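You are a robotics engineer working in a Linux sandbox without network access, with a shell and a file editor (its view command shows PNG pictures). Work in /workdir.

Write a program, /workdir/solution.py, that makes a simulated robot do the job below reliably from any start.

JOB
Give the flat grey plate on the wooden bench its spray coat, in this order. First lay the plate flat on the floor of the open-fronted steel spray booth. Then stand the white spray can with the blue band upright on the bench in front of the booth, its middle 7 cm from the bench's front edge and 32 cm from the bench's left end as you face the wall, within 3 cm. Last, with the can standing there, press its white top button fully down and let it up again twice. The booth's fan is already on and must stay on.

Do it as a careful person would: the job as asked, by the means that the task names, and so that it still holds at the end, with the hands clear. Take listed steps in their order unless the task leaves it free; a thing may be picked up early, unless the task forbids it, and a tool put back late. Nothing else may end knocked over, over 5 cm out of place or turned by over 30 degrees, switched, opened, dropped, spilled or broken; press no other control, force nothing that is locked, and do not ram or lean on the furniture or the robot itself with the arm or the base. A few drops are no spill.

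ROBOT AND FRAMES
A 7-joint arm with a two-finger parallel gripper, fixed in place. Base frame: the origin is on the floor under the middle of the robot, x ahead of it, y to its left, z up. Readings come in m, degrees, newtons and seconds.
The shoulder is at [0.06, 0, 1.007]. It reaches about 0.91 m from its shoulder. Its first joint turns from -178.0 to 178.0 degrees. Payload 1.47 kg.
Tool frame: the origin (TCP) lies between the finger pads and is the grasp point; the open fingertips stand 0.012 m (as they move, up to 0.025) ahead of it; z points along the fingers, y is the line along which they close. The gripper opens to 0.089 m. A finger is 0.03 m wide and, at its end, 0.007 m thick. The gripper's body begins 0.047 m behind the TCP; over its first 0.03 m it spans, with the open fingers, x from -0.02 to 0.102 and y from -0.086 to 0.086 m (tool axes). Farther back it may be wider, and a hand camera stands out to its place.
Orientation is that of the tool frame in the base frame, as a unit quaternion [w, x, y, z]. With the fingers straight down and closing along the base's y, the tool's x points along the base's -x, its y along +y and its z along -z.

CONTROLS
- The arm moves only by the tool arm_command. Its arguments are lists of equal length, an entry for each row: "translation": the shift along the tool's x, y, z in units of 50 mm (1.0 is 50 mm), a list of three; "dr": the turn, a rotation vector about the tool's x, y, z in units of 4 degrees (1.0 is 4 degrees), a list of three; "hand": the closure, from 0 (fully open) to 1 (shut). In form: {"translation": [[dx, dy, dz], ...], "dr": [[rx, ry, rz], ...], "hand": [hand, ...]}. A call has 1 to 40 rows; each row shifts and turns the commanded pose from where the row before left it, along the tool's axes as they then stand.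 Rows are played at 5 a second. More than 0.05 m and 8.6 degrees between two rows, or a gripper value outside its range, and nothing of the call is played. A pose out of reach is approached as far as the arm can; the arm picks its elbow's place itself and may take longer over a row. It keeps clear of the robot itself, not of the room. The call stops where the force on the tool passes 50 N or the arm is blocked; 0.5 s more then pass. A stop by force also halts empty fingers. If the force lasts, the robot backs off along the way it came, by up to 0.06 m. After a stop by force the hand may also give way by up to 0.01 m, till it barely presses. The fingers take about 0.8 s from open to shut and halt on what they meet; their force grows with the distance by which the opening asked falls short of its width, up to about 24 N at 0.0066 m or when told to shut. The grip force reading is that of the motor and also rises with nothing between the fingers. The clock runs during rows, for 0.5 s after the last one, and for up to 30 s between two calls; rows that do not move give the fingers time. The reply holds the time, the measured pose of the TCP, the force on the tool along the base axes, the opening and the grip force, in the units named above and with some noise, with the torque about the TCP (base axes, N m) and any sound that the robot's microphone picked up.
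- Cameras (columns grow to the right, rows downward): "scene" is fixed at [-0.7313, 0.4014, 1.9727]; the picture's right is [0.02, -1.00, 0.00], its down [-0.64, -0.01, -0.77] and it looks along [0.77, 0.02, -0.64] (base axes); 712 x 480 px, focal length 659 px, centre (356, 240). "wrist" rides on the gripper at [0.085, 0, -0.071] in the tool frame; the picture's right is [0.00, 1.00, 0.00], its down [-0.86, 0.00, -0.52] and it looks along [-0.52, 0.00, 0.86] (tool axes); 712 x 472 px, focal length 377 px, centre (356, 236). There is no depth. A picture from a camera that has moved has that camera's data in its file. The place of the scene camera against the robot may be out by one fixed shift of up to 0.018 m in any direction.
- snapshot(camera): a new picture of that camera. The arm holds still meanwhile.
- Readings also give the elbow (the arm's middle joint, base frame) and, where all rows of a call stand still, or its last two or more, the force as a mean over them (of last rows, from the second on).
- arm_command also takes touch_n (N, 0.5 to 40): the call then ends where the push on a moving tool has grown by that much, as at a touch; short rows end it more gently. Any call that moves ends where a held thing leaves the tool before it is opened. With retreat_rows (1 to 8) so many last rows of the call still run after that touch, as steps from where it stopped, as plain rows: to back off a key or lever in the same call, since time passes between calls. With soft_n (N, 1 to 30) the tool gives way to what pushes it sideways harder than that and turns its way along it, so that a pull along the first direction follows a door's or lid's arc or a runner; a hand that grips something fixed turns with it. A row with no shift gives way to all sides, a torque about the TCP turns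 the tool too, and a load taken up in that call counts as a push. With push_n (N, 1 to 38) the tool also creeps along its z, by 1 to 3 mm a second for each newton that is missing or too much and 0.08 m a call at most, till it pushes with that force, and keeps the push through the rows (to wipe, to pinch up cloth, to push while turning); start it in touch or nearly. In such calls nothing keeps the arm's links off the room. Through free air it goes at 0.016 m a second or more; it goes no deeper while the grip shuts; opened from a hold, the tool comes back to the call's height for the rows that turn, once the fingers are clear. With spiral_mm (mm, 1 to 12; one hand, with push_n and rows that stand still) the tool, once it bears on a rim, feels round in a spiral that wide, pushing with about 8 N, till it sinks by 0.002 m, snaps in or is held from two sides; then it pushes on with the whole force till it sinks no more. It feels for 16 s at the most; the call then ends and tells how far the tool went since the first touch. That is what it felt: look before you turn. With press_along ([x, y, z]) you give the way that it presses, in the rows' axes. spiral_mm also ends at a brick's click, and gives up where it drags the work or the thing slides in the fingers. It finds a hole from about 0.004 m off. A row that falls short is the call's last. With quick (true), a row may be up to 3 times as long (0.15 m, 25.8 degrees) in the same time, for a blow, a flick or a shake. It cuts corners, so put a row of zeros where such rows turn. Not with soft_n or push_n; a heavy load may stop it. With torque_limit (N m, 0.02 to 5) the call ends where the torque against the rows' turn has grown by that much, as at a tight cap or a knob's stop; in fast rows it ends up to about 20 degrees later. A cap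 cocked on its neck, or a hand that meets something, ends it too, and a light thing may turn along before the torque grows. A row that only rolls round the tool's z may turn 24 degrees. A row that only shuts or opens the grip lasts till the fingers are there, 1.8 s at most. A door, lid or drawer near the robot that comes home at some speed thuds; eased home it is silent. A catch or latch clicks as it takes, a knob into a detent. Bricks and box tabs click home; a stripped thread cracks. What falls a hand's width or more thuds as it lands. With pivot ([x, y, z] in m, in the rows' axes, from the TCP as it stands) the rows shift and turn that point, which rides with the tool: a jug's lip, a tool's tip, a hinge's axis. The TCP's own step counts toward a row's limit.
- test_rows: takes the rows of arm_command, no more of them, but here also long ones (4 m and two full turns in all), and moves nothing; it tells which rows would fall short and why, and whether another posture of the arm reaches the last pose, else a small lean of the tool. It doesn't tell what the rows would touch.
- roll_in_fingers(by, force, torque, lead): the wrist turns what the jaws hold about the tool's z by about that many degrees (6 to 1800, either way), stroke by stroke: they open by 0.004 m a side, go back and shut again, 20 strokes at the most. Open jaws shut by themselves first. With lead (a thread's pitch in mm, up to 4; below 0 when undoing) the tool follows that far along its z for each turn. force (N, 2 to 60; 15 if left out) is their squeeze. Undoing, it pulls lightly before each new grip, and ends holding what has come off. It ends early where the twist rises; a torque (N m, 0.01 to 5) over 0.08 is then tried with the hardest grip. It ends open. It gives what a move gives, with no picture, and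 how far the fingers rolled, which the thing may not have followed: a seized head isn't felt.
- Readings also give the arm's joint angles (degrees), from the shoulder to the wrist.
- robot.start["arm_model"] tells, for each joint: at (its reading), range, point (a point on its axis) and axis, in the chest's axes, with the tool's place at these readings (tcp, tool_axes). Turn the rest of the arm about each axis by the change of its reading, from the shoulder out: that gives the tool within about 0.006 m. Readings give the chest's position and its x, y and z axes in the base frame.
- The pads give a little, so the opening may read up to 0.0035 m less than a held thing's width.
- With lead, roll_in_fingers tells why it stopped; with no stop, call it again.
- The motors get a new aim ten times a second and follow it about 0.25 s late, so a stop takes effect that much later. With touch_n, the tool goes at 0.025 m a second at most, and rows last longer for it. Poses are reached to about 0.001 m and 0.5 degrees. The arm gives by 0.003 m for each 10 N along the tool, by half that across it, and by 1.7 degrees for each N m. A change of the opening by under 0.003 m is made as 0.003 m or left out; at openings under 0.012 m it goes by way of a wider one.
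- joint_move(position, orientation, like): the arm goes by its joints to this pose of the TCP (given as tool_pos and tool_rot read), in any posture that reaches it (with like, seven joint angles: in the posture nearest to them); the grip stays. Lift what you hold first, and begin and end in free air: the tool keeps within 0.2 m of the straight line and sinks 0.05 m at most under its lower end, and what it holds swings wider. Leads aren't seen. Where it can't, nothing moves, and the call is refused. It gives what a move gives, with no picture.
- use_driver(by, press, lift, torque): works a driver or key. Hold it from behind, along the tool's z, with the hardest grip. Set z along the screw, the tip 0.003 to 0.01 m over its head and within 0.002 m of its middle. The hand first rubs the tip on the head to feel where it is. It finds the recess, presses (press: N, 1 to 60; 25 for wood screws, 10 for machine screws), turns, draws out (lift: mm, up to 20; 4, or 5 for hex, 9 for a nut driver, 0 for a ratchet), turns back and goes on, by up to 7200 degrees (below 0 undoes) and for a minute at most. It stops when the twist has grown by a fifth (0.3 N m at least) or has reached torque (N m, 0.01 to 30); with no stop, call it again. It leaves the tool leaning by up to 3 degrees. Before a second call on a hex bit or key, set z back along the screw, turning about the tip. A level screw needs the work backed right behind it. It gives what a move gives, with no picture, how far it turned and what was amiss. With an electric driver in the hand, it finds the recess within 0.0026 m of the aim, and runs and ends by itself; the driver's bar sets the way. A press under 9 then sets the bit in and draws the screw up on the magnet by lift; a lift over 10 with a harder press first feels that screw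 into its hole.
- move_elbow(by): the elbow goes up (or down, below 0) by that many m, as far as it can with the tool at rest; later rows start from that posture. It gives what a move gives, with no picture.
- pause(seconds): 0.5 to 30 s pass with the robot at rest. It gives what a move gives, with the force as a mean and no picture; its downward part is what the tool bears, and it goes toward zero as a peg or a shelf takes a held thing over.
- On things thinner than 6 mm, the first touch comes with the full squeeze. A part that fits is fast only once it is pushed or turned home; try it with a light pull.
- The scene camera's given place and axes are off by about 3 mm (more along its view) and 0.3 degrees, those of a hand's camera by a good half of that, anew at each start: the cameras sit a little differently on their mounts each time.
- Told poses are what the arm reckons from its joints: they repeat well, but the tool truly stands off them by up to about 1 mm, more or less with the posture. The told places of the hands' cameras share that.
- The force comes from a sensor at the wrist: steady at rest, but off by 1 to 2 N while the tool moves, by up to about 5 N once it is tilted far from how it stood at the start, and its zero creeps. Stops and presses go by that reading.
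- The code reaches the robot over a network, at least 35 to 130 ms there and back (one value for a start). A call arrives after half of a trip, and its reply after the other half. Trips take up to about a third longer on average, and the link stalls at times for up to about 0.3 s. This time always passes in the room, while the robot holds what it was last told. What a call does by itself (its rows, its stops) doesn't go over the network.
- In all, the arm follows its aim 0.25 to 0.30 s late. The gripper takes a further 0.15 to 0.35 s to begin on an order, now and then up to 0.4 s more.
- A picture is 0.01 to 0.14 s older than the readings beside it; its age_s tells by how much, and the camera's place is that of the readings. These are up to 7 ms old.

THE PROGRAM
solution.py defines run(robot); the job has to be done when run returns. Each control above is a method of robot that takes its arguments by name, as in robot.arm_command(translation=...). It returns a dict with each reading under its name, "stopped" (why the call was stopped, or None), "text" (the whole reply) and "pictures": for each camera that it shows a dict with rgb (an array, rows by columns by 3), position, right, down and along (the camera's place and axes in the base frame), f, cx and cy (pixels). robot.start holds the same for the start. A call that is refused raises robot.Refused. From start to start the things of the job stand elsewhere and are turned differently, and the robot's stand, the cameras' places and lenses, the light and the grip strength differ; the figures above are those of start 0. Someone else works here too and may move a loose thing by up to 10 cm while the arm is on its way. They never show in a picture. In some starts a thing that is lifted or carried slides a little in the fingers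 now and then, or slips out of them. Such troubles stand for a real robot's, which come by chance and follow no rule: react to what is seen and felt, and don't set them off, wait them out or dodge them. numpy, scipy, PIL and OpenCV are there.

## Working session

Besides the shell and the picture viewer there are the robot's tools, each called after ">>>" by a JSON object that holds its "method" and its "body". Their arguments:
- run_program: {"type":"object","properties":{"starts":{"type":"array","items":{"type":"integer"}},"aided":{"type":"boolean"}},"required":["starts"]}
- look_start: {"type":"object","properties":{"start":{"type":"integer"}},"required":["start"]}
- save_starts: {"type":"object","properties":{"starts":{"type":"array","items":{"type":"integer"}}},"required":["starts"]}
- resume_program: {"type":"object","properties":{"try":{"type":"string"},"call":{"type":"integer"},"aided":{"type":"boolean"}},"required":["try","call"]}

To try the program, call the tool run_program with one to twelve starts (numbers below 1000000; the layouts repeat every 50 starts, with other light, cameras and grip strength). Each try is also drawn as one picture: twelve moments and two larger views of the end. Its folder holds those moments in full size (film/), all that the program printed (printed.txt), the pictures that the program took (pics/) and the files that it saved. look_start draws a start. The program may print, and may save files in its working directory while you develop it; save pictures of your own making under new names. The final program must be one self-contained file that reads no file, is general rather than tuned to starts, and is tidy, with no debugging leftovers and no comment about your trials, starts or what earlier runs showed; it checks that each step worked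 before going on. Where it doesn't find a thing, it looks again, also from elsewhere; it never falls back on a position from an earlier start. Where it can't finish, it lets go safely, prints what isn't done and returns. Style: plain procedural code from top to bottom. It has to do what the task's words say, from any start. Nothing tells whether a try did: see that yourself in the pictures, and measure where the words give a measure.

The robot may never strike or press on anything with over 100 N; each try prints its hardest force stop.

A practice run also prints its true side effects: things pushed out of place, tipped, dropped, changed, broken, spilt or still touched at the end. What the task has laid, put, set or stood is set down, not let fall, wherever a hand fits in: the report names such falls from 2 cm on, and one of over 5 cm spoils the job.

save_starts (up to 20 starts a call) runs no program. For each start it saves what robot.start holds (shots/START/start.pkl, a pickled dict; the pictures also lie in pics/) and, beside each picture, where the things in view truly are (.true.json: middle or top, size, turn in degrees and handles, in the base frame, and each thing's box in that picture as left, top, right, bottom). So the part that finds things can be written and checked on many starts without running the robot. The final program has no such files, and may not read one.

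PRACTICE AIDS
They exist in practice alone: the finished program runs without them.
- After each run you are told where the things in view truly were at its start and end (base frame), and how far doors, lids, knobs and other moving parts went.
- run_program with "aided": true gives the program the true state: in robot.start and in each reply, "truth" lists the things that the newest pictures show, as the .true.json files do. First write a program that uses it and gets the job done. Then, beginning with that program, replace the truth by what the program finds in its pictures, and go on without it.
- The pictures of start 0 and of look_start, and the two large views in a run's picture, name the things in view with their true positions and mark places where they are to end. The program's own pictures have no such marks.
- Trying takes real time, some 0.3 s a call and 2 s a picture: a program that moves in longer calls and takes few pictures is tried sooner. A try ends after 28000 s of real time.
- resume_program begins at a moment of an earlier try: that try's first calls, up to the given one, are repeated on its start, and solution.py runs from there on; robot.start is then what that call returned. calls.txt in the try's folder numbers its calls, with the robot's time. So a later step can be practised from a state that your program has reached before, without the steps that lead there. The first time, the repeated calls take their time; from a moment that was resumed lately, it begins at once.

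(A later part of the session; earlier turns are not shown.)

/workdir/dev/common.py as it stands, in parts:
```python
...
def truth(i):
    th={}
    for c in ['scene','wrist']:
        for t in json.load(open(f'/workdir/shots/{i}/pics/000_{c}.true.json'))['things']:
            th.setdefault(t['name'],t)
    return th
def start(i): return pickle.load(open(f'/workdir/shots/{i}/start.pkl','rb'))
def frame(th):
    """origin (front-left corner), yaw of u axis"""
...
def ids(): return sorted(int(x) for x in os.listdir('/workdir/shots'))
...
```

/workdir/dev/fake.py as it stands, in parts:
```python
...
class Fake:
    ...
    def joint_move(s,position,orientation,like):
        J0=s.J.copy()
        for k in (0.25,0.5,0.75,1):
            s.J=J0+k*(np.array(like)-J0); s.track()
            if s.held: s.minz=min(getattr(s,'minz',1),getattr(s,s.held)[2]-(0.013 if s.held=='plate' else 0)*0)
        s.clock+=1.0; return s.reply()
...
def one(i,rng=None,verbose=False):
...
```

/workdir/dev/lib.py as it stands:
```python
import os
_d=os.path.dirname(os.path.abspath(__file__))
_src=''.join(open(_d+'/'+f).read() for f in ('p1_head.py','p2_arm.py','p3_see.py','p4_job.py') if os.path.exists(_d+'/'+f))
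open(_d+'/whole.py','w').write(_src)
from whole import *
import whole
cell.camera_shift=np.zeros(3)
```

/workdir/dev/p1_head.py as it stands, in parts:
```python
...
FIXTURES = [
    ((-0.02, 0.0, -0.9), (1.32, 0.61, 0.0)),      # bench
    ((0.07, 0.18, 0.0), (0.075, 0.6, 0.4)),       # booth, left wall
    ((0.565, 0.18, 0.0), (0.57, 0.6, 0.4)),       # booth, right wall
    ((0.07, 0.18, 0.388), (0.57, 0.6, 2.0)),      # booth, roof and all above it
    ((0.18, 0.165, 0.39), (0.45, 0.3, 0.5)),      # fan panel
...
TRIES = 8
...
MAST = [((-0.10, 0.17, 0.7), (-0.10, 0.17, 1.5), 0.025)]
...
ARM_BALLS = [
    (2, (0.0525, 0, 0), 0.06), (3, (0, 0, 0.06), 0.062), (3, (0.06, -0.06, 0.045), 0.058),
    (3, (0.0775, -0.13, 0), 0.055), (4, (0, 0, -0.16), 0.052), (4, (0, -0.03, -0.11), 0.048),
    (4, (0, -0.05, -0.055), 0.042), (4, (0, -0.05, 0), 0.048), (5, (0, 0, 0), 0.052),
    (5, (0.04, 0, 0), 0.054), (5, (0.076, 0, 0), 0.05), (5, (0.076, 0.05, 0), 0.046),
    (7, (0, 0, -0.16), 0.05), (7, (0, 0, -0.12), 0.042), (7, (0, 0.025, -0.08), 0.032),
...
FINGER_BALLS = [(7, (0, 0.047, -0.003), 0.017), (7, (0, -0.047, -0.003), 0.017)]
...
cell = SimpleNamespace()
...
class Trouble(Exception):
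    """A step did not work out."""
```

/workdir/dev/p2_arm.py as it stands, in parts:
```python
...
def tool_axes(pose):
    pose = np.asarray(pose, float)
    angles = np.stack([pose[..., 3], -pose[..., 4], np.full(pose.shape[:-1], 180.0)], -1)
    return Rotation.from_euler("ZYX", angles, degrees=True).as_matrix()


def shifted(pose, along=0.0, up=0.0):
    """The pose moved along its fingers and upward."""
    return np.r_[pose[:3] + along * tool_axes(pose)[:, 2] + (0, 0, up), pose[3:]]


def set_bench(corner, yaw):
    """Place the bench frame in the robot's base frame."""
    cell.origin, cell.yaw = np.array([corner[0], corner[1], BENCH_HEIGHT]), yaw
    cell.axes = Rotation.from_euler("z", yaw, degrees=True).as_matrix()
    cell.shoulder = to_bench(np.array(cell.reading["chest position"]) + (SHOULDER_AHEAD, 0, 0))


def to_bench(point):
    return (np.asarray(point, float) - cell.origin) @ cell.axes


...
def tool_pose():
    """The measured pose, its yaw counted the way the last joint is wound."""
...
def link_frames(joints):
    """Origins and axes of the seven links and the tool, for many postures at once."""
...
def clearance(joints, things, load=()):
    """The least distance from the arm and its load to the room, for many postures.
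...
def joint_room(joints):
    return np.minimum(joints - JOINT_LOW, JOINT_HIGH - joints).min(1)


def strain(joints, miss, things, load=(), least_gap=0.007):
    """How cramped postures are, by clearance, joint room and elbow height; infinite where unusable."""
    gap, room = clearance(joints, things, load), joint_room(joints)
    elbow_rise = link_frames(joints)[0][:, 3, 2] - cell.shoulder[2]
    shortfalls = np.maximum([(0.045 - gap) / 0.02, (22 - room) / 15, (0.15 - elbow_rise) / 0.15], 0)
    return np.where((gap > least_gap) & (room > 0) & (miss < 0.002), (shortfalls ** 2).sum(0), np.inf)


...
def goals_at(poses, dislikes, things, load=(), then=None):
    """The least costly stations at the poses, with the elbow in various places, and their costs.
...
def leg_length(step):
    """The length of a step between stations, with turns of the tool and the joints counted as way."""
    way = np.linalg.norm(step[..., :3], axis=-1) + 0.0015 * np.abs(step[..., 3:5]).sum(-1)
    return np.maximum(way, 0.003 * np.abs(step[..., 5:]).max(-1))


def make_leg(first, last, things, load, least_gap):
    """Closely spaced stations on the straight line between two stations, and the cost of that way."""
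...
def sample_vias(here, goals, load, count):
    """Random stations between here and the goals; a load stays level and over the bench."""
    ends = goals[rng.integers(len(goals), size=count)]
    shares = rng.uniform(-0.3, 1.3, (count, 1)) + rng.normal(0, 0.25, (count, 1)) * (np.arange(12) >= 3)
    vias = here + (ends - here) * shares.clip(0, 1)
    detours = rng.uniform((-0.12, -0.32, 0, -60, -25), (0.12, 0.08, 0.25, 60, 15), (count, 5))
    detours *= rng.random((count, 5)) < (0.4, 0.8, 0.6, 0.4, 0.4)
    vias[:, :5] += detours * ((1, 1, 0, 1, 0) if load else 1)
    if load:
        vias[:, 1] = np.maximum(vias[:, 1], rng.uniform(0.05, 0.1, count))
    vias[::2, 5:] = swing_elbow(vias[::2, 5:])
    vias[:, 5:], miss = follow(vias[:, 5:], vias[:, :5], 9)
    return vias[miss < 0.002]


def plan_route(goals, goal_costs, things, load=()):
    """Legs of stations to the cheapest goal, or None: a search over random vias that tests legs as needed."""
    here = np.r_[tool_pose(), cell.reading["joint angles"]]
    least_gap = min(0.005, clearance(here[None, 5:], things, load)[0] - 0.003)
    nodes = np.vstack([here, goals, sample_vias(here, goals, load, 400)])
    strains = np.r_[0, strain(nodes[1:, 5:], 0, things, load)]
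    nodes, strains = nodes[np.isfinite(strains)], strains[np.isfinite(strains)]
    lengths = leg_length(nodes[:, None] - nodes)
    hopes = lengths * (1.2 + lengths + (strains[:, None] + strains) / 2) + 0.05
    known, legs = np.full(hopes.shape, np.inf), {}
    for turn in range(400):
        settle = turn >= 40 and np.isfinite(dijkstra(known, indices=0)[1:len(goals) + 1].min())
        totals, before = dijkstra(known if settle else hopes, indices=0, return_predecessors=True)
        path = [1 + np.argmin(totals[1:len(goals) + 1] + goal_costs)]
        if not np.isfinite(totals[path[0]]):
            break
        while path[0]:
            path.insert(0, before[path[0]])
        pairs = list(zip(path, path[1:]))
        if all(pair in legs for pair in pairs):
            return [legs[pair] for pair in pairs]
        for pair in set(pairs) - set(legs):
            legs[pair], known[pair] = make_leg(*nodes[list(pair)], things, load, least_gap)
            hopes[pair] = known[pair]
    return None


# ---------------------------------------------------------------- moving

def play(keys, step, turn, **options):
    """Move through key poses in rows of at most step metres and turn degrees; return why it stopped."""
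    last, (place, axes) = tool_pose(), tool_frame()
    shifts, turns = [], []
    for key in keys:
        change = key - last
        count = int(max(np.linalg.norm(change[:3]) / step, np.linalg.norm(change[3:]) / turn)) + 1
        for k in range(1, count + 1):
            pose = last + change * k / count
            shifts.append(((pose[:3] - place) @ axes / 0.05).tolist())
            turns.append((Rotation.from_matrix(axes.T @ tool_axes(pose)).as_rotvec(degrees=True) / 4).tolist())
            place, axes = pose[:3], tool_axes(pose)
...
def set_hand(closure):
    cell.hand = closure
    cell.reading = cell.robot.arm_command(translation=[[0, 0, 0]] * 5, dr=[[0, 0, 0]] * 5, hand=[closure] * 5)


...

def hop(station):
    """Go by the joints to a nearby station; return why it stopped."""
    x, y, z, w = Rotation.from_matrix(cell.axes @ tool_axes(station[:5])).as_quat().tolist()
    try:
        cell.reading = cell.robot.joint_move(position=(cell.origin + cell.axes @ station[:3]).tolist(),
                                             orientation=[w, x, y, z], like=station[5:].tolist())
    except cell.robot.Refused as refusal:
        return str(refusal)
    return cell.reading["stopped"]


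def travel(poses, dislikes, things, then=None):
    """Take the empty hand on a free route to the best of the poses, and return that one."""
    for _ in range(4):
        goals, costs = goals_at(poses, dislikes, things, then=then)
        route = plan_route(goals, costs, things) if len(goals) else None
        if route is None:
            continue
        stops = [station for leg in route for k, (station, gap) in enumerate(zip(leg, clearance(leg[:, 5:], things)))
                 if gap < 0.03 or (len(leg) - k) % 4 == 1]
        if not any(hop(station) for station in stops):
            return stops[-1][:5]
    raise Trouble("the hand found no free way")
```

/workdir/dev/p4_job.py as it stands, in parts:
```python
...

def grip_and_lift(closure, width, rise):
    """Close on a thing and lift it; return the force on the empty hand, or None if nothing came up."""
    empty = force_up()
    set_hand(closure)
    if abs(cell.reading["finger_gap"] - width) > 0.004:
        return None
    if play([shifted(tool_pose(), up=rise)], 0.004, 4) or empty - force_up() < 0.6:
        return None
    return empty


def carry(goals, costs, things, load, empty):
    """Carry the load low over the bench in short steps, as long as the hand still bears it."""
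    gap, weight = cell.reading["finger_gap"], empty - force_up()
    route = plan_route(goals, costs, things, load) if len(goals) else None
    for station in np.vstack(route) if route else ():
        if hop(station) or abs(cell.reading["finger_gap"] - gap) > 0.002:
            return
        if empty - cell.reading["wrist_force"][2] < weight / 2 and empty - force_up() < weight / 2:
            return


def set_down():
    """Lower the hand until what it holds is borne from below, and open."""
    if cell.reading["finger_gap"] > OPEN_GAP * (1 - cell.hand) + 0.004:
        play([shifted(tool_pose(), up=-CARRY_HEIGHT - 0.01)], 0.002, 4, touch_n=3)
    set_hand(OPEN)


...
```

```bash
cd /workdir/dev; cat > diag.py <<'E'
from fake import *
def why(J,things=(),load=()):
    origins, frames = link_frames(J[None])
    balls=[*ARM_BALLS,*FINGER_BALLS,*load]
    links, middles, radii = (np.array(c) for c in zip(*balls))
    points = (origins[:, links] + np.einsum("nbij,bj->nbi", frames[:, links], middles))[0]
    robot = [(to_bench(low), to_bench(high), radius) for low, high, radius in MAST]+[(cell.shoulder - (0, 0, 1), cell.shoulder, 0.07)]
    solids = [(*box, 0.0) for box in FIXTURES] + robot + list(things)
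    names='bench boothL boothR roof panel switch cab handle wall nbL nbR'.split()+['mast']+['head']*(len(MAST)-1)+['column']+['thing']*99
    low, high, rounding = (np.array(c) for c in zip(*solids))
    g=np.linalg.norm(np.maximum(np.maximum(low-points[:,None],points[:,None]-high),0),axis=2)-rounding-radii[:,None]
    g[len(ARM_BALLS):,0]=1
    b,s=np.unravel_index(g.argmin(),g.shape)
    return f'ball{b}(L{links[b]})-{names[s]} {g.min():.3f} J{np.int32(J)} elbow {(origins[0,3]-origins[0,0]).round(2)}'
if __name__=='__main__':
    import whole
    PR=whole.plan_route; ML=whole.make_leg; legs=[]
    def ml(a,b,things,load,lg):
        r=ML(a,b,things,load,lg); legs.append((a,b,r)); return r
    whole.make_leg=ml
    def pr(goals,costs,things,load=()):
        legs.clear(); r=PR(goals,costs,things,load)
        if r is None:
            E=sys.stderr
            print('NONE from',tool_pose().round(2),why(np.array(cell.reading['joint angles']),things,load),'shoulder',cell.shoulder.round(2),'goals',len(goals),'legs',len(legs),'ok',sum(np.isfinite(l[2][1]) for l in legs),file=E)
            for g,c in list(zip(goals,costs))[:3]: print('   goal',g[:5].round(2),round(c,1),why(g[5:],things,load),file=E)
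            import collections; C=collections.Counter()
            for a,b,(st,c) in legs:
                if not np.isfinite(c):
                    g=clearance(st[:,5:],things,load); k=g.argmin()
                    C[why(st[k,5:],things,load).split()[0] if g[k]<0.005 else 'room' if joint_room(st[:,5:]).min()<0 else 'jump']+=1
            print('  ',C.most_common(6),file=E)
        return r
    whole.plan_route=pr
    for i in sys.argv[1:]: one(int(i))
E
export OMP_NUM_THREADS=1 OPENBLAS_NUM_THREADS=1; python -c "import lib"; (python diag.py 16 26 > /tmp/d1 2>&1 &  python diag.py 28 25 > /tmp/d2 2>&1; wait); cat /tmp/d1 /tmp/d2 | cut -c1-260
```

```text
NONE from [  0.77   0.03   0.16 125.25  35.  ] ball0(L2)-mast 0.129 J[ 13 -33 -11 139  29  67 -86] elbow [-0.05 -0.11  0.27] shoulder [ 0.61 -0.29  0.11] goals 40 legs 451 ok 51
   goal [  0.09   0.08   0.16 159.5   35.  ] 0.1 ball21(L7)-boothL 0.048 J[ 91   8   6 105  16  33 -28] elbow [-0.07  0.06  0.28]
   goal [  0.09   0.08   0.16 159.5   35.  ] 0.1 ball21(L7)-boothL 0.048 J[ 90   8   7 105  16  33 -28] elbow [-0.07  0.06  0.28]
   goal [  0.09   0.08   0.16 159.5   35.  ] 0.0 ball21(L7)-boothL 0.048 J[103   8  -6 105  19  33 -30] elbow [-0.08  0.05  0.28]
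   [('ball23(L7)-thing', 400)]
NONE from [ 0.76  0.08  0.03 68.   10.  ] ball18(L7)-cab 0.043 J[ 62 -22 -36 143 -19  46  15] elbow [ 0.05 -0.06  0.29] shoulder [ 0.61 -0.29  0.11] goals 40 legs 458 ok 58
   goal [ 0.33  0.36  0.03 83.74 10.  ] 0.0 ball4(L4)-panel 0.049 J[71 43 -1 62 -4 65 33] elbow [-0.1   0.22  0.18]
   goal [ 0.33  0.36  0.03 83.74 10.  ] 0.0 ball4(L4)-panel 0.054 J[ 76  43 -11  62   2  65  29] elbow [-0.12  0.21  0.18]
   goal [ 0.33  0.36  0.03 68.74 10.  ] 0.0 ball4(L4)-panel 0.056 J[ 79  46 -14  58   3  69  44] elbow [-0.13  0.21  0.17]
   [('ball18(L7)-boothR', 204), ('ball12(L7)-boothR', 174), ('ball14(L7)-boothR', 12), ('ball16(L7)-boothR', 10)]
NONE from [ 0.76  0.08  0.03 68.   10.  ] ball18(L7)-cab 0.043 J[ 61 -22 -35 143 -18  46  15] elbow [ 0.05 -0.06  0.29] shoulder [ 0.61 -0.29  0.11] goals 40 legs 457 ok 57
   goal [ 0.33  0.36  0.03 98.74 10.  ] 0.0 ball5(L4)-panel 0.058 J[ 84  44 -25  64  16  64   7] elbow [-0.14  0.2   0.18]
   goal [ 0.33  0.36  0.03 68.74 10.  ] 0.0 ball4(L4)-panel 0.061 J[ 84  47 -24  58  11  69  41] elbow [-0.14  0.21  0.16]
   goal [ 0.33  0.36  0.03 68.74 10.  ] 0.0 ball4(L4)-panel 0.056 J[ 79  46 -14  58   3  69  44] elbow [-0.13  0.21  0.17]
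   [('ball18(L7)-boothR', 281), ('ball12(L7)-boothR', 76), ('ball14(L7)-boothR', 39), ('ball16(L7)-boothR', 4)]
NONE from [ 0.76  0.08  0.03 68.   10.  ] ball18(L7)-cab 0.043 J[ 15 -18   8 144   3  44  -1] elbow [-0.03 -0.03  0.29] shoulder [ 0.61 -0.29  0.11] goals 40 legs 453 ok 53
   goal [ 0.33  0.36  0.03 83.74 10.  ] 0.0 ball4(L4)-panel 0.050 J[71 43 -2 62 -3 65 32] elbow [-0.11  0.21  0.18]
   goal [ 0.33  0.36  0.03 68.74 10.  ] 0.0 ball4(L4)-panel 0.050 J[72 45 -2 58 -6 69 48] elbow [-0.11  0.22  0.17]
   goal [ 0.33  0.36  0.03 68.74 10.  ] 0.0 ball4(L4)-panel 0.060 J[ 82  47 -21  58   9  69  42] elbow [-0.14  0.21  0.16]
   [('ball18(L7)-boothR', 269), ('ball12(L7)-boothR', 96), ('ball14(L7)-boothR', 27), ('ball16(L7)-boothR', 8)]
NONE from [ 0.76  0.08  0.03 68.   10.  ] ball18(L7)-cab 0.043 J[-12 -22  34 143  17  46 -12] elbow [-0.08 -0.01  0.29] shoulder [ 0.61 -0.29  0.11] goals 40 legs 455 ok 55
   goal [ 0.33  0.36  0.03 83.74 10.  ] 0.0 ball16(L7)-bench 0.063 J[ 91  48 -38  61  24  68  19] elbow [-0.16  0.19  0.16]
   goal [ 0.33  0.36  0.03 83.74 10.  ] 0.1 ball4(L4)-panel 0.049 J[69 43  0 62 -6 65 33] elbow [-0.1   0.22  0.18]
   goal [ 0.33  0.36  0.03 53.74 10.  ] 0.1 ball4(L4)-panel 0.062 J[ 83  50 -23  52   9  74  57] elbow [-0.14  0.22  0.15]
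   [('ball18(L7)-boothR', 245), ('ball12(L7)-boothR', 123), ('ball14(L7)-boothR', 22), ('ball16(L7)-boothR', 10)]
NONE from [ 0.76  0.08  0.03 68.   10.  ] ball18(L7)-cab 0.043 J[  1 -19  22 144  10  44  -7] elbow [-0.05 -0.02  0.29] shoulder [ 0.61 -0.29  0.11] goals 40 legs 467 ok 67
   goal [ 0.33  0.36  0.03 83.74 10.  ] 0.0 ball4(L4)-panel 0.056 J[ 79  44 -15  62   6  65  27] elbow [-0.13  0.21  0.17]
   goal [  0.33   0.36   0.03 113.74  10.  ] 0.0 ball5(L4)-panel 0.056 J[ 85  44 -28  64  22  64 -10] elbow [-0.14  0.2   0.17]
   goal [ 0.33  0.36  0.03 68.74 10.  ] 0.0 ball4(L4)-panel 0.053 J[76 45 -9 58  0 68 46] elbow [-0.12  0.22  0.17]
   [('ball18(L7)-boothR', 215), ('ball12(L7)-boothR', 158), ('ball14(L7)-boothR', 25), ('ball16(L7)-boothR', 2)]
NONE from [ 0.76  0.08  0.03 68.   10.  ] ball18(L7)-cab 0.043 J[-12 -22  34 143  17  46 -12] elbow [-0.08 -0.01  0.29] shoulder [ 0.61 -0.29  0.11] goals 40 legs 457 ok 57
   goal [ 0.33  0.36  0.03 83.74 10.  ] 0.0 ball4(L4)-panel 0.057 J[ 81  44 -18  62   8  65  26] elbow [-0.13  0.2   0.17]
   goal [ 0.33  0.36  0.03 98.74 10.  ] 0.0 ball4(L4)-panel 0.054 J[ 78  43 -14  64   8  63  11] elbow [-0.12  0.21  0.18]
   goal [  0.33   0.36   0.03 128.74  10.  ] 0.0 ball5(L4)-panel 0.058 J[ 91  49 -43  63  37  69 -31] elbow [-0.16  0.2   0.16]
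   [('ball18(L7)-boothR', 291), ('ball12(L7)-boothR', 90), ('ball14(L7)-boothR', 16), ('ball10(L5)-boothR', 2), ('ball16(L7)-boothR', 1)]
NONE from [ 0.76  0.08  0.03 68.   10.  ] ball18(L7)-cab 0.043 J[-16 -23  39 143  20  46 -14] elbow [-0.09 -0.01  0.28] shoulder [ 0.61 -0.29  0.11] goals 40 legs 446 ok 46
   goal [ 0.33  0.36  0.03 68.74 10.  ] 0.0 ball4(L4)-panel 0.051 J[73 45 -4 58 -3 69 47] elbow [-0.11  0.22  0.17]
   goal [ 0.33  0.36  0.03 68.74 10.  ] 0.0 ball16(L7)-bench 0.063 J[ 87  48 -30  58  16  70  39] elbow [-0.15  0.2   0.16]
   goal [ 0.33  0.36  0.03 68.74 10.  ] 0.0 ball4(L4)-panel 0.059 J[ 82  47 -20  58   8  69  42] elbow [-0.14  0.21  0.16]
   [('ball12(L7)-boothR', 188), ('ball18(L7)-boothR', 166), ('ball14(L7)-boothR', 45), ('ball10(L5)-boothR', 1)]
16 OK cpu 28 clock 321 calls 319 minc (0.009, 'run>lay_plate>ca>carry') minz 0.015 elbow 0.15 room 15 reach_can(125,35) ->125 reach_can(110,35) ->160 reach_pla(68,10) ->68 reach_pla(68,10) ->68 reach_pla(68,10) ->68 reach_pla(68,10) ->68 reach_pla(68,10) ->68 
NONE from [ 0.65  0.13  0.03 84.   10.  ] ball17(L7)-boothR 0.036 J[-46  -5  28 130   6  44 -15] elbow [-0.    0.03  0.3 ] shoulder [ 0.52 -0.32  0.11] goals 40 legs 475 ok 75
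   goal [  0.33   0.34   0.03 105.72  10.  ] 0.0 ball4(L4)-panel 0.054 J[ -3  40  28  73 -20  61  10] elbow [-0.01  0.23  0.19]
   goal [ 0.33  0.34  0.03 75.72 10.  ] 0.0 ball5(L4)-panel 0.059 J[ 27  39 -14  69   4  62  29] elbow [-0.09  0.21  0.19]
   goal [ 0.32  0.34  0.03 45.72 10.  ] 0.1 ball5(L4)-panel 0.059 J[ 25  46 -11  58   0  71  63] elbow [-0.1   0.23  0.17]
   [('ball18(L7)-boothR', 234), ('ball12(L7)-boothR', 91), ('ball14(L7)-boothR', 75)]
NONE from [ 0.65  0.13  0.03 84.   10.  ] ball17(L7)-boothR 0.036 J[-16  -4   0 130   2  44 -13] elbow [0.01 0.03 0.3 ] shoulder [ 0.52 -0.32  0.11] goals 40 legs 468 ok 68
   goal [ 0.33  0.34  0.03 75.72 10.  ] 0.0 ball4(L4)-switch 0.057 J[18 38 -1 69 -5 62 34] elbow [-0.07  0.21  0.19]
   goal [ 0.32  0.34  0.03 60.72 10.  ] 0.0 ball4(L4)-switch 0.055 J[ 15  41   6  64 -12  67  53] elbow [-0.07  0.22  0.18]
   goal [  0.33   0.34   0.03 105.72  10.  ] 0.0 ball4(L4)-panel 0.054 J[ -7  41  35  72 -26  62  13] elbow [-0.    0.23  0.19]
   [('ball18(L7)-boothR', 148), ('ball14(L7)-boothR', 141), ('ball12(L7)-boothR', 109), ('ball16(L7)-boothR', 2)]
NONE from [ 0.65  0.13  0.03 84.   10.  ] ball17(L7)-boothR 0.036 J[-38  -4  20 130   5  44 -15] elbow [0.   0.03 0.3 ] shoulder [ 0.52 -0.32  0.11] goals 40 legs 479 ok 79
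   goal [ 0.32  0.34  0.03 60.72 10.  ] 0.0 ball5(L4)-panel 0.059 J[ 26  42 -12  65   1  66  46] elbow [-0.1   0.21  0.18]
   goal [ 0.33  0.34  0.03 90.72 10.  ] 0.0 ball5(L4)-panel 0.058 J[ 27  38 -15  72   8  60  11] elbow [-0.09  0.2   0.2 ]
   goal [ 0.33  0.34  0.03 90.72 10.  ] 0.0 ball4(L4)-panel 0.056 J[-12  47  48  70 -40  68  35] elbow [0.01 0.24 0.17]
   [('ball18(L7)-boothR', 147), ('ball14(L7)-boothR', 127), ('ball12(L7)-boothR', 118), ('ball16(L7)-boothR', 8)]
NONE from [ 0.65  0.13  0.03 84.   10.  ] ball17(L7)-boothR 0.036 J[ -7  -4  -9 130   1  44 -12] elbow [0.01 0.03 0.3 ] shoulder [ 0.52 -0.32  0.11] goals 40 legs 474 ok 74
   goal [ 0.32  0.34  0.03 45.72 10.  ] 0.0 ball9(L5)-roof 0.063 J[ 41  52 -42  57  24  74  52] elbow [-0.14  0.22  0.15]
   goal [  0.33   0.34   0.03 105.72  10.  ] 0.0 ball5(L4)-panel 0.054 J[19 37 -5 73  3 59 -2] elbow [-0.07  0.21  0.2 ]
   goal [ 0.32  0.34  0.03 45.72 10.  ] 0.0 ball5(L4)-panel 0.060 J[ 28  46 -16  58   3  71  61] elbow [-0.11  0.22  0.16]
   [('ball18(L7)-boothR', 207), ('ball14(L7)-boothR', 112), ('ball12(L7)-boothR', 80), ('ball16(L7)-boothR', 1)]
NONE from [ 0.65  0.13  0.03 84.   10.  ] ball17(L7)-boothR 0.036 J[-13  -4  -3 130   2  44 -12] elbow [0.01 0.03 0.3 ] shoulder [ 0.52 -0.32  0.11] goals 40 legs 471 ok 71
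   goal [ 0.33  0.34  0.03 75.72 10.  ] 0.0 ball4(L4)-switch 0.056 J[17 38  0 69 -6 62 34] elbow [-0.07  0.21  0.19]
   goal [  0.33   0.34   0.03 105.72  10.  ] 0.0 ball5(L4)-panel 0.055 J[ 28  38 -19  73  13  60  -7] elbow [-0.09  0.2   0.2 ]
   goal [ 0.33  0.34  0.03 90.72 10.  ] 0.0 ball5(L4)-panel 0.057 J[19 37 -4 72  0 60 16] elbow [-0.07  0.21  0.2 ]
   [('ball18(L7)-boothR', 148), ('ball12(L7)-boothR', 132), ('ball14(L7)-boothR', 113), ('ball16(L7)-boothR', 7)]
NONE from [ 0.65  0.13  0.03 84.   10.  ] ball17(L7)-boothR 0.036 J[-24  -4   6 130   3  44 -13] elbow [0.01 0.03 0.3 ] shoulder [ 0.52 -0.32  0.11] goals 40 legs 477 ok 77
   goal [ 0.33  0.34  0.03 90.72 10.  ] 0.0 ball4(L4)-panel 0.054 J[ -2  40  29  72 -24  63  28] elbow [-0.02  0.23  0.19]
   goal [ 0.33  0.34  0.03 90.72 10.  ] 0.0 ball5(L4)-panel 0.056 J[18 37 -2 72 -1 60 16] elbow [-0.07  0.21  0.2 ]
   goal [ 0.33  0.34  0.03 90.72 10.  ] 0.0 ball4(L4)-switch 0.054 J[  2  39  21  72 -19  61  25] elbow [-0.03  0.22  0.2 ]
   [('ball18(L7)-boothR', 211), ('ball14(L7)-boothR', 103), ('ball12(L7)-boothR', 83), ('ball16(L7)-boothR', 3)]
NONE from [ 0.65  0.13  0.03 84.   10.  ] ball17(L7)-boothR 0.036 J[-25  -4   7 130   3  44 -13] elbow [0.01 0.03 0.3 ] shoulder [ 0.52 -0.32  0.11] goals 40 legs 474 ok 74
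   goal [ 0.33  0.34  0.03 75.72 10.  ] 0.0 ball5(L4)-panel 0.062 J[ 35  41 -27  69  14  63  24] elbow [-0.11  0.2   0.19]
   goal [ 0.33  0.34  0.03 90.72 10.  ] 0.0 ball5(L4)-panel 0.059 J[ 32  39 -22  72  13  61   8] elbow [-0.1  0.2  0.2]
   goal [ 0.32  0.34  0.03 60.72 10.  ] 0.0 ball4(L4)-panel 0.054 J[  9  42  15  64 -19  68  56] elbow [-0.05  0.23  0.18]
   [('ball12(L7)-boothR', 144), ('ball18(L7)-boothR', 141), ('ball14(L7)-boothR', 112), ('ball16(L7)-boothR', 3)]
NONE from [ 0.65  0.13  0.03 84.   10.  ] ball17(L7)-boothR 0.036 J[-12  -4  -5 130   2  44 -12] elbow [0.01 0.03 0.3 ] shoulder [ 0.52 -0.32  0.11] goals 40 legs 465 ok 65
   goal [  0.33   0.34   0.03 105.72  10.  ] 0.0 ball5(L4)-panel 0.054 J[17 36 -1 73  1 59  0] elbow [-0.06  0.21  0.2 ]
   goal [ 0.33  0.34  0.03 90.72 10.  ] 0.0 ball5(L4)-panel 0.058 J[ 28  38 -17  72   9  60  11] elbow [-0.09  0.2   0.2 ]
   goal [ 0.33  0.34  0.03 90.72 10.  ] 0.0 ball5(L4)-panel 0.057 J[ 24  37 -10  72   4  60  13] elbow [-0.08  0.21  0.2 ]
   [('ball18(L7)-boothR', 195), ('ball12(L7)-boothR', 104), ('ball14(L7)-boothR', 100), ('ball16(L7)-boothR', 1)]
26 FAIL Stopped because the plate could not be brought into the booth. Not don cpu 23 clock 205 calls 199 minc (0.012, 'reach_plate>tr>travel><genexpr>') minz 0.017 elbow 0.19 room 16 reach_can(137,48) ->167 reach_pla(84,10) ->84 reach_pla(84,10) ->84 reach_pl
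NONE from [ 0.65  0.12  0.03 72.   10.  ] ball17(L7)-boothR 0.026 J[-25  -4  39 129   7  44 -17] elbow [0.   0.04 0.3 ] shoulder [ 0.41 -0.29  0.11] goals 40 legs 485 ok 85
   goal [ 0.33  0.32  0.03 82.27 10.  ] 0.1 ball4(L4)-switch 0.047 J[47 22  7 96 -7 52 21] elbow [-0.01  0.16  0.25]
   goal [ 0.33  0.32  0.03 97.27 10.  ] 0.1 ball4(L4)-switch 0.047 J[37 22 16 97 -8 51  5] elbow [0.   0.16 0.25]
   goal [ 0.33  0.32  0.03 82.27 10.  ] 0.1 ball4(L4)-switch 0.048 J[56 22 -2 96 -2 51 17] elbow [-0.03  0.16  0.25]
   [('ball18(L7)-boothR', 369), ('ball14(L7)-boothR', 17), ('ball16(L7)-boothR', 5), ('ball27(L7)-boothR', 5), ('ball12(L7)-boothR', 4)]
NONE from [ 0.65  0.12  0.03 72.   10.  ] ball17(L7)-boothR 0.026 J[  0  -3  14 129   4  44 -15] elbow [0.01 0.03 0.3 ] shoulder [ 0.41 -0.29  0.11] goals 40 legs 481 ok 81
   goal [ 0.33  0.32  0.03 97.27 10.  ] 0.1 ball4(L4)-switch 0.047 J[37 22 17 96 -8 51  5] elbow [0.01 0.16 0.25]
   goal [ 0.31  0.33  0.03 52.27 10.  ] 0.0 ball5(L4)-panel 0.058 J[-79 -41 120  87  31  63  30] elbow [-0.15  0.16  0.2 ]
   goal [ 0.33  0.32  0.03 97.27 10.  ] 0.1 ball4(L4)-switch 0.047 J[37 22 17 96 -8 51  5] elbow [0.01 0.16 0.25]
   [('ball18(L7)-boothR', 366), ('ball14(L7)-boothR', 19), ('ball12(L7)-boothR', 10), ('ball16(L7)-boothR', 4), ('ball28(L7)-boothR', 1)]
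28 OK cpu 10 clock 218 calls 219 minc (0.01, 'run>lay_plate>ca>carry') minz 0.014 elbow 0.17 room 19 reach_can(124,35) ->146 reach_pla(72,10) ->72 reach_pla(72,10) ->72 reach_pla(72,10) ->82 reach_can(146,35) ->149 hover_ove(149,0) hover_ove(149,0) survey(90,4
NONE from [ 0.97  0.03  0.16 58.21 35.  ] ball18(L7)-cab 0.137 J[ 19  16   3  93  26  43 -50] elbow [0.12 0.05 0.27] shoulder [ 0.38 -0.28  0.11] goals 3 legs 461 ok 61
   goal [ 0.09  0.08  0.16 68.47 35.  ] 1.7 ball10(L5)-nbL 0.046 J[ 61 -41  65 124   9  55  54] elbow [-0.13 -0.13  0.23]
   goal [ 0.09  0.08  0.16 83.47 35.  ] 2.4 ball8(L5)-mast 0.014 J[ 83 -29  48 131  -5  45  52] elbow [-0.05 -0.11  0.27]
   goal [ 0.09  0.08  0.16 68.47 35.  ] 3.5 ball4(L4)-mast 0.008 J[101 -15  37 123 -27  59  82] elbow [-0.02 -0.05  0.29]
   [('ball8(L5)-mast', 295), ('ball7(L4)-mast', 69), ('ball9(L5)-mast', 35), ('ball6(L4)-mast', 1)]
NONE from [ 0.97  0.03  0.16 58.21 35.  ] ball18(L7)-cab 0.137 J[ 24  16  -1  93  28  44 -51] elbow [0.12 0.05 0.27] shoulder [ 0.38 -0.28  0.11] goals 3 legs 474 ok 74
   goal [ 0.09  0.08  0.16 68.47 35.  ] 1.7 ball4(L4)-mast 0.020 J[ 89 -19  47 123 -21  57  78] elbow [-0.04 -0.06  0.29]
   goal [ 0.09  0.08  0.16 68.47 35.  ] 2.6 ball4(L4)-mast 0.013 J[ 96 -17  42 123 -24  58  80] elbow [-0.03 -0.05  0.29]
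   goal [ 0.09  0.08  0.16 68.47 35.  ] 2.7 ball4(L4)-mast 0.012 J[ 97 -16  41 123 -25  59  81] elbow [-0.03 -0.05  0.29]
   [('ball8(L5)-mast', 252), ('ball9(L5)-mast', 121), ('ball7(L4)-mast', 27)]
NONE from [ 0.97  0.03  0.16 58.21 35.  ] ball18(L7)-cab 0.137 J[ 24  16  -1  93  28  44 -51] elbow [0.12 0.05 0.27] shoulder [ 0.38 -0.28  0.11] goals 3 legs 484 ok 84
   goal [ 0.09  0.08  0.16 68.47 35.  ] 2.6 ball4(L4)-mast 0.013 J[ 96 -17  41 123 -25  59  80] elbow [-0.03 -0.05  0.29]
   goal [ 0.09  0.08  0.16 83.47 35.  ] 3.3 ball8(L5)-mast 0.009 J[ 94 -25  40 131 -14  46  59] elbow [-0.03 -0.09  0.28]
   goal [ 0.09  0.08  0.16 83.47 35.  ] 3.3 ball8(L5)-mast 0.009 J[ 95 -24  39 131 -15  46  60] elbow [-0.03 -0.09  0.28]
   [('ball8(L5)-mast', 211), ('ball9(L5)-mast', 143), ('ball7(L4)-mast', 46)]
NONE from [ 0.97  0.03  0.16 58.21 35.  ] ball18(L7)-cab 0.137 J[ 31  16  -9  92  31  45 -52] elbow [0.12 0.06 0.27] shoulder [ 0.38 -0.28  0.11] goals 5 legs 494 ok 93
   goal [ 0.09  0.08  0.16 83.47 35.  ] 2.3 ball8(L5)-mast 0.015 J[ 83 -30  48 131  -5  45  52] elbow [-0.05 -0.11  0.27]
   goal [ 0.09  0.08  0.16 83.47 35.  ] 2.2 ball8(L5)-mast 0.015 J[ 82 -30  49 131  -3  44  51] elbow [-0.06 -0.11  0.27]
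   goal [ 0.09  0.08  0.16 68.47 35.  ] 2.8 ball4(L4)-mast 0.012 J[ 97 -16  41 123 -25  59  81] elbow [-0.03 -0.05  0.29]
   [('ball8(L5)-mast', 296), ('ball9(L5)-mast', 58), ('ball7(L4)-mast', 46), ('jump', 1)]
NONE from [ 0.97  0.03  0.16 58.21 35.  ] ball18(L7)-cab 0.137 J[ 28  16  -6  93  30  44 -52] elbow [0.12 0.06 0.27] shoulder [ 0.38 -0.28  0.11] goals 4 legs 468 ok 68
   goal [ 0.09  0.08  0.16 68.47 35.  ] 1.7 ball4(L4)-mast 0.019 J[ 90 -18  46 123 -22  58  78] elbow [-0.04 -0.06  0.29]
   goal [ 0.09  0.08  0.16 68.47 35.  ] 1.7 ball4(L4)-mast 0.022 J[ 88 -19  48 123 -21  57  78] elbow [-0.04 -0.06  0.29]
   goal [ 0.09  0.08  0.16 83.47 35.  ] 3.0 ball8(L5)-mast 0.010 J[ 90 -26  42 131 -12  45  57] elbow [-0.03 -0.1   0.28]
   [('ball8(L5)-mast', 235), ('ball9(L5)-mast', 119), ('ball7(L4)-mast', 46)]
NONE from [ 0.97  0.03  0.16 58.21 35.  ] ball18(L7)-cab 0.137 J[ 32  16 -10  92  32  45 -53] elbow [0.12 0.06 0.27] shoulder [ 0.38 -0.28  0.11] goals 5 legs 466 ok 66
   goal [ 0.09  0.08  0.16 68.47 35.  ] 1.8 ball4(L4)-mast 0.018 J[ 91 -18  45 123 -22  58  79] elbow [-0.04 -0.06  0.29]
   goal [ 0.09  0.08  0.16 68.47 35.  ] 1.7 ball10(L5)-nbL 0.046 J[ 75 -27  58 124 -10  55  69] elbow [-0.07 -0.09  0.27]
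   goal [ 0.09  0.08  0.16 68.47 35.  ] 1.7 ball4(L4)-mast 0.030 J[ 83 -21  52 123 -17  56  75] elbow [-0.05 -0.07  0.28]
   [('ball8(L5)-mast', 317), ('ball9(L5)-mast', 67), ('ball7(L4)-mast', 16)]
NONE from [ 0.97  0.03  0.16 58.21 35.  ] ball18(L7)-cab 0.137 J[ 34  16 -12  92  33  45 -53] elbow [0.12 0.07 0.27] shoulder [ 0.38 -0.28  0.11] goals 4 legs 465 ok 65
   goal [ 0.09  0.08  0.16 68.47 35.  ] 1.7 ball4(L4)-mast 0.021 J[ 89 -19  47 123 -21  57  78] elbow [-0.04 -0.06  0.29]
   goal [ 0.09  0.08  0.16 68.47 35.  ] 1.7 ball10(L5)-nbL 0.046 J[ 75 -27  58 124 -10  55  69] elbow [-0.07 -0.09  0.27]
   goal [ 0.09  0.08  0.16 68.47 35.  ] 2.7 ball4(L4)-mast 0.012 J[ 96 -16  41 123 -25  59  81] elbow [-0.03 -0.05  0.29]
   [('ball8(L5)-mast', 258), ('ball9(L5)-mast', 85), ('ball7(L4)-mast', 57)]
NONE from [ 0.97  0.03  0.16 58.21 35.  ] ball18(L7)-cab 0.137 J[ 39  17 -19  92  35  46 -55] elbow [0.11 0.07 0.26] shoulder [ 0.38 -0.28  0.11] goals 1 legs 491 ok 89
   goal [ 0.09  0.08  0.16 83.47 35.  ] 3.5 ball8(L5)-mast 0.008 J[ 97 -23  36 131 -17  46  61] elbow [-0.02 -0.08  0.29]
   [('ball8(L5)-mast', 325), ('ball7(L4)-mast', 49), ('ball9(L5)-mast', 26), ('ball23(L7)-thing', 2)]
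25 FAIL Stopped because the can could not be brought to its place. Not done: l cpu 17 clock 115 calls 106 minc (0.035, 'survey>tr>travel><genexpr>') minz 0.000 elbow 0.16 room 24 reach_can(58,35) ->58 reach_can(58,35) ->58 reach_can(58,35) ->58 reach_can(58,35
```

```bash
cd /workdir/dev; cat > lay2.py <<'E'
from common import *
from lib import *
import collections
N=collections.Counter()
for i in ids():
    th=truth(i); s=start(i); o,a,u,v=frame(th); cell.reading=s; set_bench(o,np.degrees(a))
    N.update(th.keys())
    p=th['primed frame badge']; c=th['blue spray paint can']
    print(i,'yaw',round(np.degrees(a)),'sh',cell.shoulder[:2].round(2),'mast',to_bench((-0.1,0.17,1))[:2].round(2),'plate',to_bench(p['centre'])[:2].round(2),(p['yaw']-round(np.degrees(a)))%180,'can',to_bench(c['centre'])[:2].round(2),
      [(to_bench(t['centre']).round(3),t['yaw']-round(np.degrees(a))) for n,t in th.items() if 'box' in n])
print(N)
print([t for n,t in truth(0).items()])
E
python lay2.py
```

```text
0 yaw -45 sh [ 0.61 -0.29] mast [ 0.38 -0.28] plate [0.54 0.06] 133.0 can [0.49 0.07] []
1 yaw -45 sh [ 0.61 -0.24] mast [ 0.38 -0.23] plate [0.87 0.16] 81.0 can [0.88 0.12] []
2 yaw 0 sh [ 0.28 -0.28] mast [ 0.12 -0.11] plate [0.66 0.12] 50.0 can [0.65 0.07] []
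3 yaw -45 sh [ 0.56 -0.24] mast [ 0.33 -0.23] plate [0.85 0.16] 85.0 can [0.87 0.12] []
4 yaw -45 sh [ 0.36 -0.24] mast [ 0.13 -0.23] plate [0.81 0.05] 66.0 can [0.82 0.01] []
5 yaw -45 sh [ 0.61 -0.34] mast [ 0.38 -0.33] plate [0.72 0.11] 144.0 can [0.67 0.11] []
6 yaw -90 sh [ 0.57 -0.22] mast [ 0.4  -0.38] plate [0.7  0.12] 109.0 can [0.67 0.15] []
7 yaw -45 sh [ 0.51 -0.29] mast [ 0.28 -0.28] plate [1.   0.11] 113.0 can [0.96 0.14] []
8 yaw -90 sh [ 0.57 -0.27] mast [ 0.4  -0.43] plate [1.07 0.11] 150.0 can [1.02 0.11] []
9 yaw -135 sh [ 0.53 -0.24] mast [ 0.52 -0.47] plate [0.83 0.07] 155.0 can [0.88 0.07] []
10 yaw -135 sh [ 0.53 -0.29] mast [ 0.52 -0.52] plate [0.73 0.16] 170.0 can [0.69 0.15] []
11 yaw -45 sh [ 0.46 -0.24] mast [ 0.23 -0.23] plate [0.84 0.12] 135.0 can [0.88 0.11] []
12 yaw -90 sh [ 0.37 -0.27] mast [ 0.2  -0.43] plate [0.82 0.05] 23.0 can [0.85 0.08] []
13 yaw -45 sh [ 0.56 -0.24] mast [ 0.33 -0.23] plate [0.77 0.16] 59.0 can [0.77 0.11] []
14 yaw -45 sh [ 0.61 -0.29] mast [ 0.38 -0.28] plate [0.62 0.11] 87.0 can [0.6  0.15] []
15 yaw -45 sh [ 0.46 -0.24] mast [ 0.23 -0.23] plate [0.91 0.11] 166.0 can [0.87 0.1 ] []
16 yaw -45 sh [ 0.61 -0.29] mast [ 0.38 -0.28] plate [0.76 0.08] 68.0 can [0.76 0.04] [(array([1.109, 0.12 , 0.052]), 160.0)]
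17 yaw -45 sh [ 0.56 -0.34] mast [ 0.33 -0.33] plate [0.63 0.06] 60.0 can [0.63 0.01] []
18 yaw -45 sh [ 0.61 -0.29] mast [ 0.38 -0.28] plate [0.57 0.08] 163.0 can [0.61 0.09] []
19 yaw -45 sh [ 0.56 -0.24] mast [ 0.33 -0.23] plate [0.49 0.11] 172.0 can [0.53 0.13] []
20 yaw -135 sh [ 0.33 -0.29] mast [ 0.32 -0.52] plate [0.74 0.04] 168.0 can [0.69 0.03] []
21 yaw -45 sh [ 0.46 -0.24] mast [ 0.23 -0.23] plate [0.66 0.23] 4.0 can [0.7  0.25] []
22 yaw -45 sh [ 0.61 -0.29] mast [ 0.38 -0.28] plate [0.69 0.23] 169.0 can [0.65 0.22] []
23 yaw -90 sh [ 0.57 -0.27] mast [ 0.4  -0.43] plate [0.51 0.09] 28.0 can [0.49 0.06] []
24 yaw -45 sh [ 0.46 -0.24] mast [ 0.23 -0.23] plate [0.84 0.1 ] 124.0 can [0.88 0.08] []
25 yaw 0 sh [ 0.38 -0.28] mast [ 0.22 -0.11] plate [1.01 0.05] 173.0 can [0.97 0.04] []
26 yaw -90 sh [ 0.52 -0.32] mast [ 0.35 -0.48] plate [0.66 0.15] 84.0 can [0.64 0.19] []
27 yaw -45 sh [ 0.56 -0.29] mast [ 0.33 -0.28] plate [0.8  0.17] 85.0 can [0.82 0.13] []
28 yaw -45 sh [ 0.41 -0.29] mast [ 0.18 -0.28] plate [0.66 0.16] 72.0 can [0.65 0.2 ] []
29 yaw -45 sh [ 0.46 -0.24] mast [ 0.23 -0.23] plate [0.76 0.17] 63.0 can [0.76 0.13] []
Counter({'primed frame badge': 30, 'blue spray paint can': 30, 'spray booth floor': 29, 'spray can button': 29, 'paint bench top': 25, 'spray booth fan switch': 22, 'drying cabinet door': 2, 'box of gauze pads': 1})
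[{'name': 'primed frame badge', 'centre': [0.254, 0.299, 0.904], 'size': [0.13, 0.085, 0.008], 'yaw': 88.0, 'tilt': 0, 'foot_top_z': [0.9, 0.908], 'box': [383, 317, 443, 347]}, {'name': 'spray booth floor', 'top': [0.311, 0.665, 0.904], 'size': [0.28, 0.2], 'yaw': -45.0}, {'name': 'blue spray paint can', 'centre': [0.232, 0.34, 1.0], 'size': [0.066, 0.066, 0.184], 'yaw': 178.0, 'tilt': 0, 'foot_top_z': [0.908, 1.092], 'box': [379, 271, 414, 348]}, {'name': 'spray can button', 'centre': [0.232, 0.34, 1.104], 'handles': [[0.232, 0.34, 1.112]], 'moves': 'slides', 'axis': [0.0, 0.0, -1.0], 'now': -0.0, 'shut_open': [0.0, 0.004], 'box': [394, 265, 402, 276]}, {'name': 'spray booth fan switch', 'centre': [0.233, 0.473, 1.34], 'handles': [[0.228, 0.468, 1.34]], 'moves': 'turns', 'axis': [0.71, 0.71, 0.0], 'pivot': [0.241, 0.481, 1.34], 'now': 90.0, 'shut_open': [0.0, 90.0], 'box': [317, 159, 340, 179]}]
```

```bash
cd /workdir/dev; python - <<'E'
import re
s=open('p2_arm.py').read()
old=s[s.index('def plan_route'):s.index('# ---------------------------------------------------------------- moving')]
new='''def plan_route(goals, goal_costs, things, load=()):
    """Stations up to the cheapest goal, or None.

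    The search runs over random vias and tests legs as it needs them; the longer it fails, the shorter the legs it tries.
    """
    here = np.r_[tool_pose(), cell.reading["joint angles"]]
    least_gap = min(0.007, clearance(here[None, 5:], things, load)[0] - 0.002)
    nodes = np.vstack([here, goals, sample_vias(here, goals, load, 700)])
    strains = np.r_[0, strain(nodes[1:, 5:], 0, things, load)]
    nodes, strains = nodes[np.isfinite(strains)], strains[np.isfinite(strains)]
    lengths = leg_length(nodes[:, None] - nodes)
    hopes = lengths * (1.2 + (strains[:, None] + strains) / 2) + 0.05
    known, tested, legs = np.full(hopes.shape, np.inf), np.zeros(hopes.shape, bool), {}
    for turn in range(200):
        settle = turn >= 30 and np.isfinite(dijkstra(known, indices=0)[1:len(goals) + 1].min())
        guesses = np.where(tested | settle, known, hopes + (1 + turn / 4) * lengths ** 2)
        totals, before = dijkstra(guesses, indices=0, return_predecessors=True)
        path = [1 + np.argmin(totals[1:len(goals) + 1] + goal_costs)]
        if not np.isfinite(totals[path[0]]):
            break
        while path[0]:
            path.insert(0, before[path[0]])
        pairs = list(zip(path, path[1:]))
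        if all(tested[pair] for pair in pairs):
            return np.vstack([legs[pair] for pair in pairs])
        for pair in set(pairs) - set(legs):
            tested[pair] = True
            legs[pair], known[pair] = make_leg(*nodes[list(pair)], things, load, least_gap)
    return None


def next_stop(route, things):
    """How many stations of the route the arm can cover in one short, free move of its joints."""
    joints = np.array(cell.reading["joint angles"])
    for count in range(min(len(route), 7), 1, -1):
        if clearance(np.linspace(joints, route[count - 1, 5:], 2 * count), things).min() > 0.03:
            return count
    return 1


'''
s=s.replace(old,new)
old=s[s.index('def hop'):]
new='''def hop(station):
    """Go by the joints to a nearby station; return why it stopped. A refused posture is shunned from then on."""
    x, y, z, w = Rotation.from_matrix(cell.axes @ tool_axes(station[:5])).as_quat().tolist()
    try:
        cell.reading = cell.robot.joint_move(position=(cell.origin + cell.axes @ station[:3]).tolist(),
                                             orientation=[w, x, y, z], like=station[5:].tolist())
    except cell.robot.Refused as refusal:
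        cell.refused.append(station[5:])
        return str(refusal)
    return cell.reading["stopped"]


def travel(poses, dislikes, things, then=None):
    """Take the empty hand on a free route to the best of the poses, and return that one."""
    for _ in range(TRIES):
        goals, costs = goals_at(poses, dislikes, things, then=then)
        route = plan_route(goals, costs, things) if len(goals) else None
        while route is not None:
            count = next_stop(route, things)
            if hop(route[count - 1]):
                break
            if count == len(route):
                return route[-1, :5]
            route = route[count:]
    raise Trouble("the hand found no free way")


'''
s=s.replace(old,new)
s=s.replace('''    shortfalls = np.maximum([(0.045 - gap) / 0.02, (22 - room) / 15, (0.15 - elbow_rise) / 0.15], 0)
''','''    shunned = [(15 - np.abs(joints - posture).max(1)) / 3 for posture in cell.refused]
    shortfalls = np.maximum([(0.045 - gap) / 0.02, (22 - room) / 15, (0.15 - elbow_rise) / 0.15, *shunned], 0)
''')
s=s.replace('rng.uniform(0.05, 0.1, count)','rng.uniform(0.04, 0.09, count)')
open('p2_arm.py','w').write(s)

s=open('p4_job.py').read()
old=s[s.index('def grip_and_lift'):s.index('def set_down')]
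new='''def grip_and_lift(closure, width, rise):
    """Close on a thing and lift it; say whether the fingers hold something of its width."""
    set_hand(closure)
    if abs(cell.reading["finger_gap"] - width) > 0.004:
        return False
    return not play([shifted(tool_pose(), up=rise)], 0.004, 4) and abs(cell.reading["finger_gap"] - width) < 0.004


def carry(goals, costs, things, load):
    """Carry the load low over the bench in short steps, until it is there, slips or touches something."""
    gap, bearing_it = cell.reading["finger_gap"], resting_force()
    for _ in range(4):
        route = plan_route(goals, costs, things, load) if len(goals) else None
        for station in () if route is None else route:
            stopped = hop(station)
            if abs(cell.reading["finger_gap"] - gap) > 0.002 or cell.reading["stopped"]:
                return
            if np.linalg.norm(cell.reading["wrist_force"] - bearing_it) > 2.2:
                if np.linalg.norm(resting_force() - bearing_it) > 2.2:
                    return
            if stopped:
                break
        else:
            if route is not None:
                return


'''
s=s.replace(old,new)
open('p4_job.py','w').write(s)
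E
```

```text
(no output)
```

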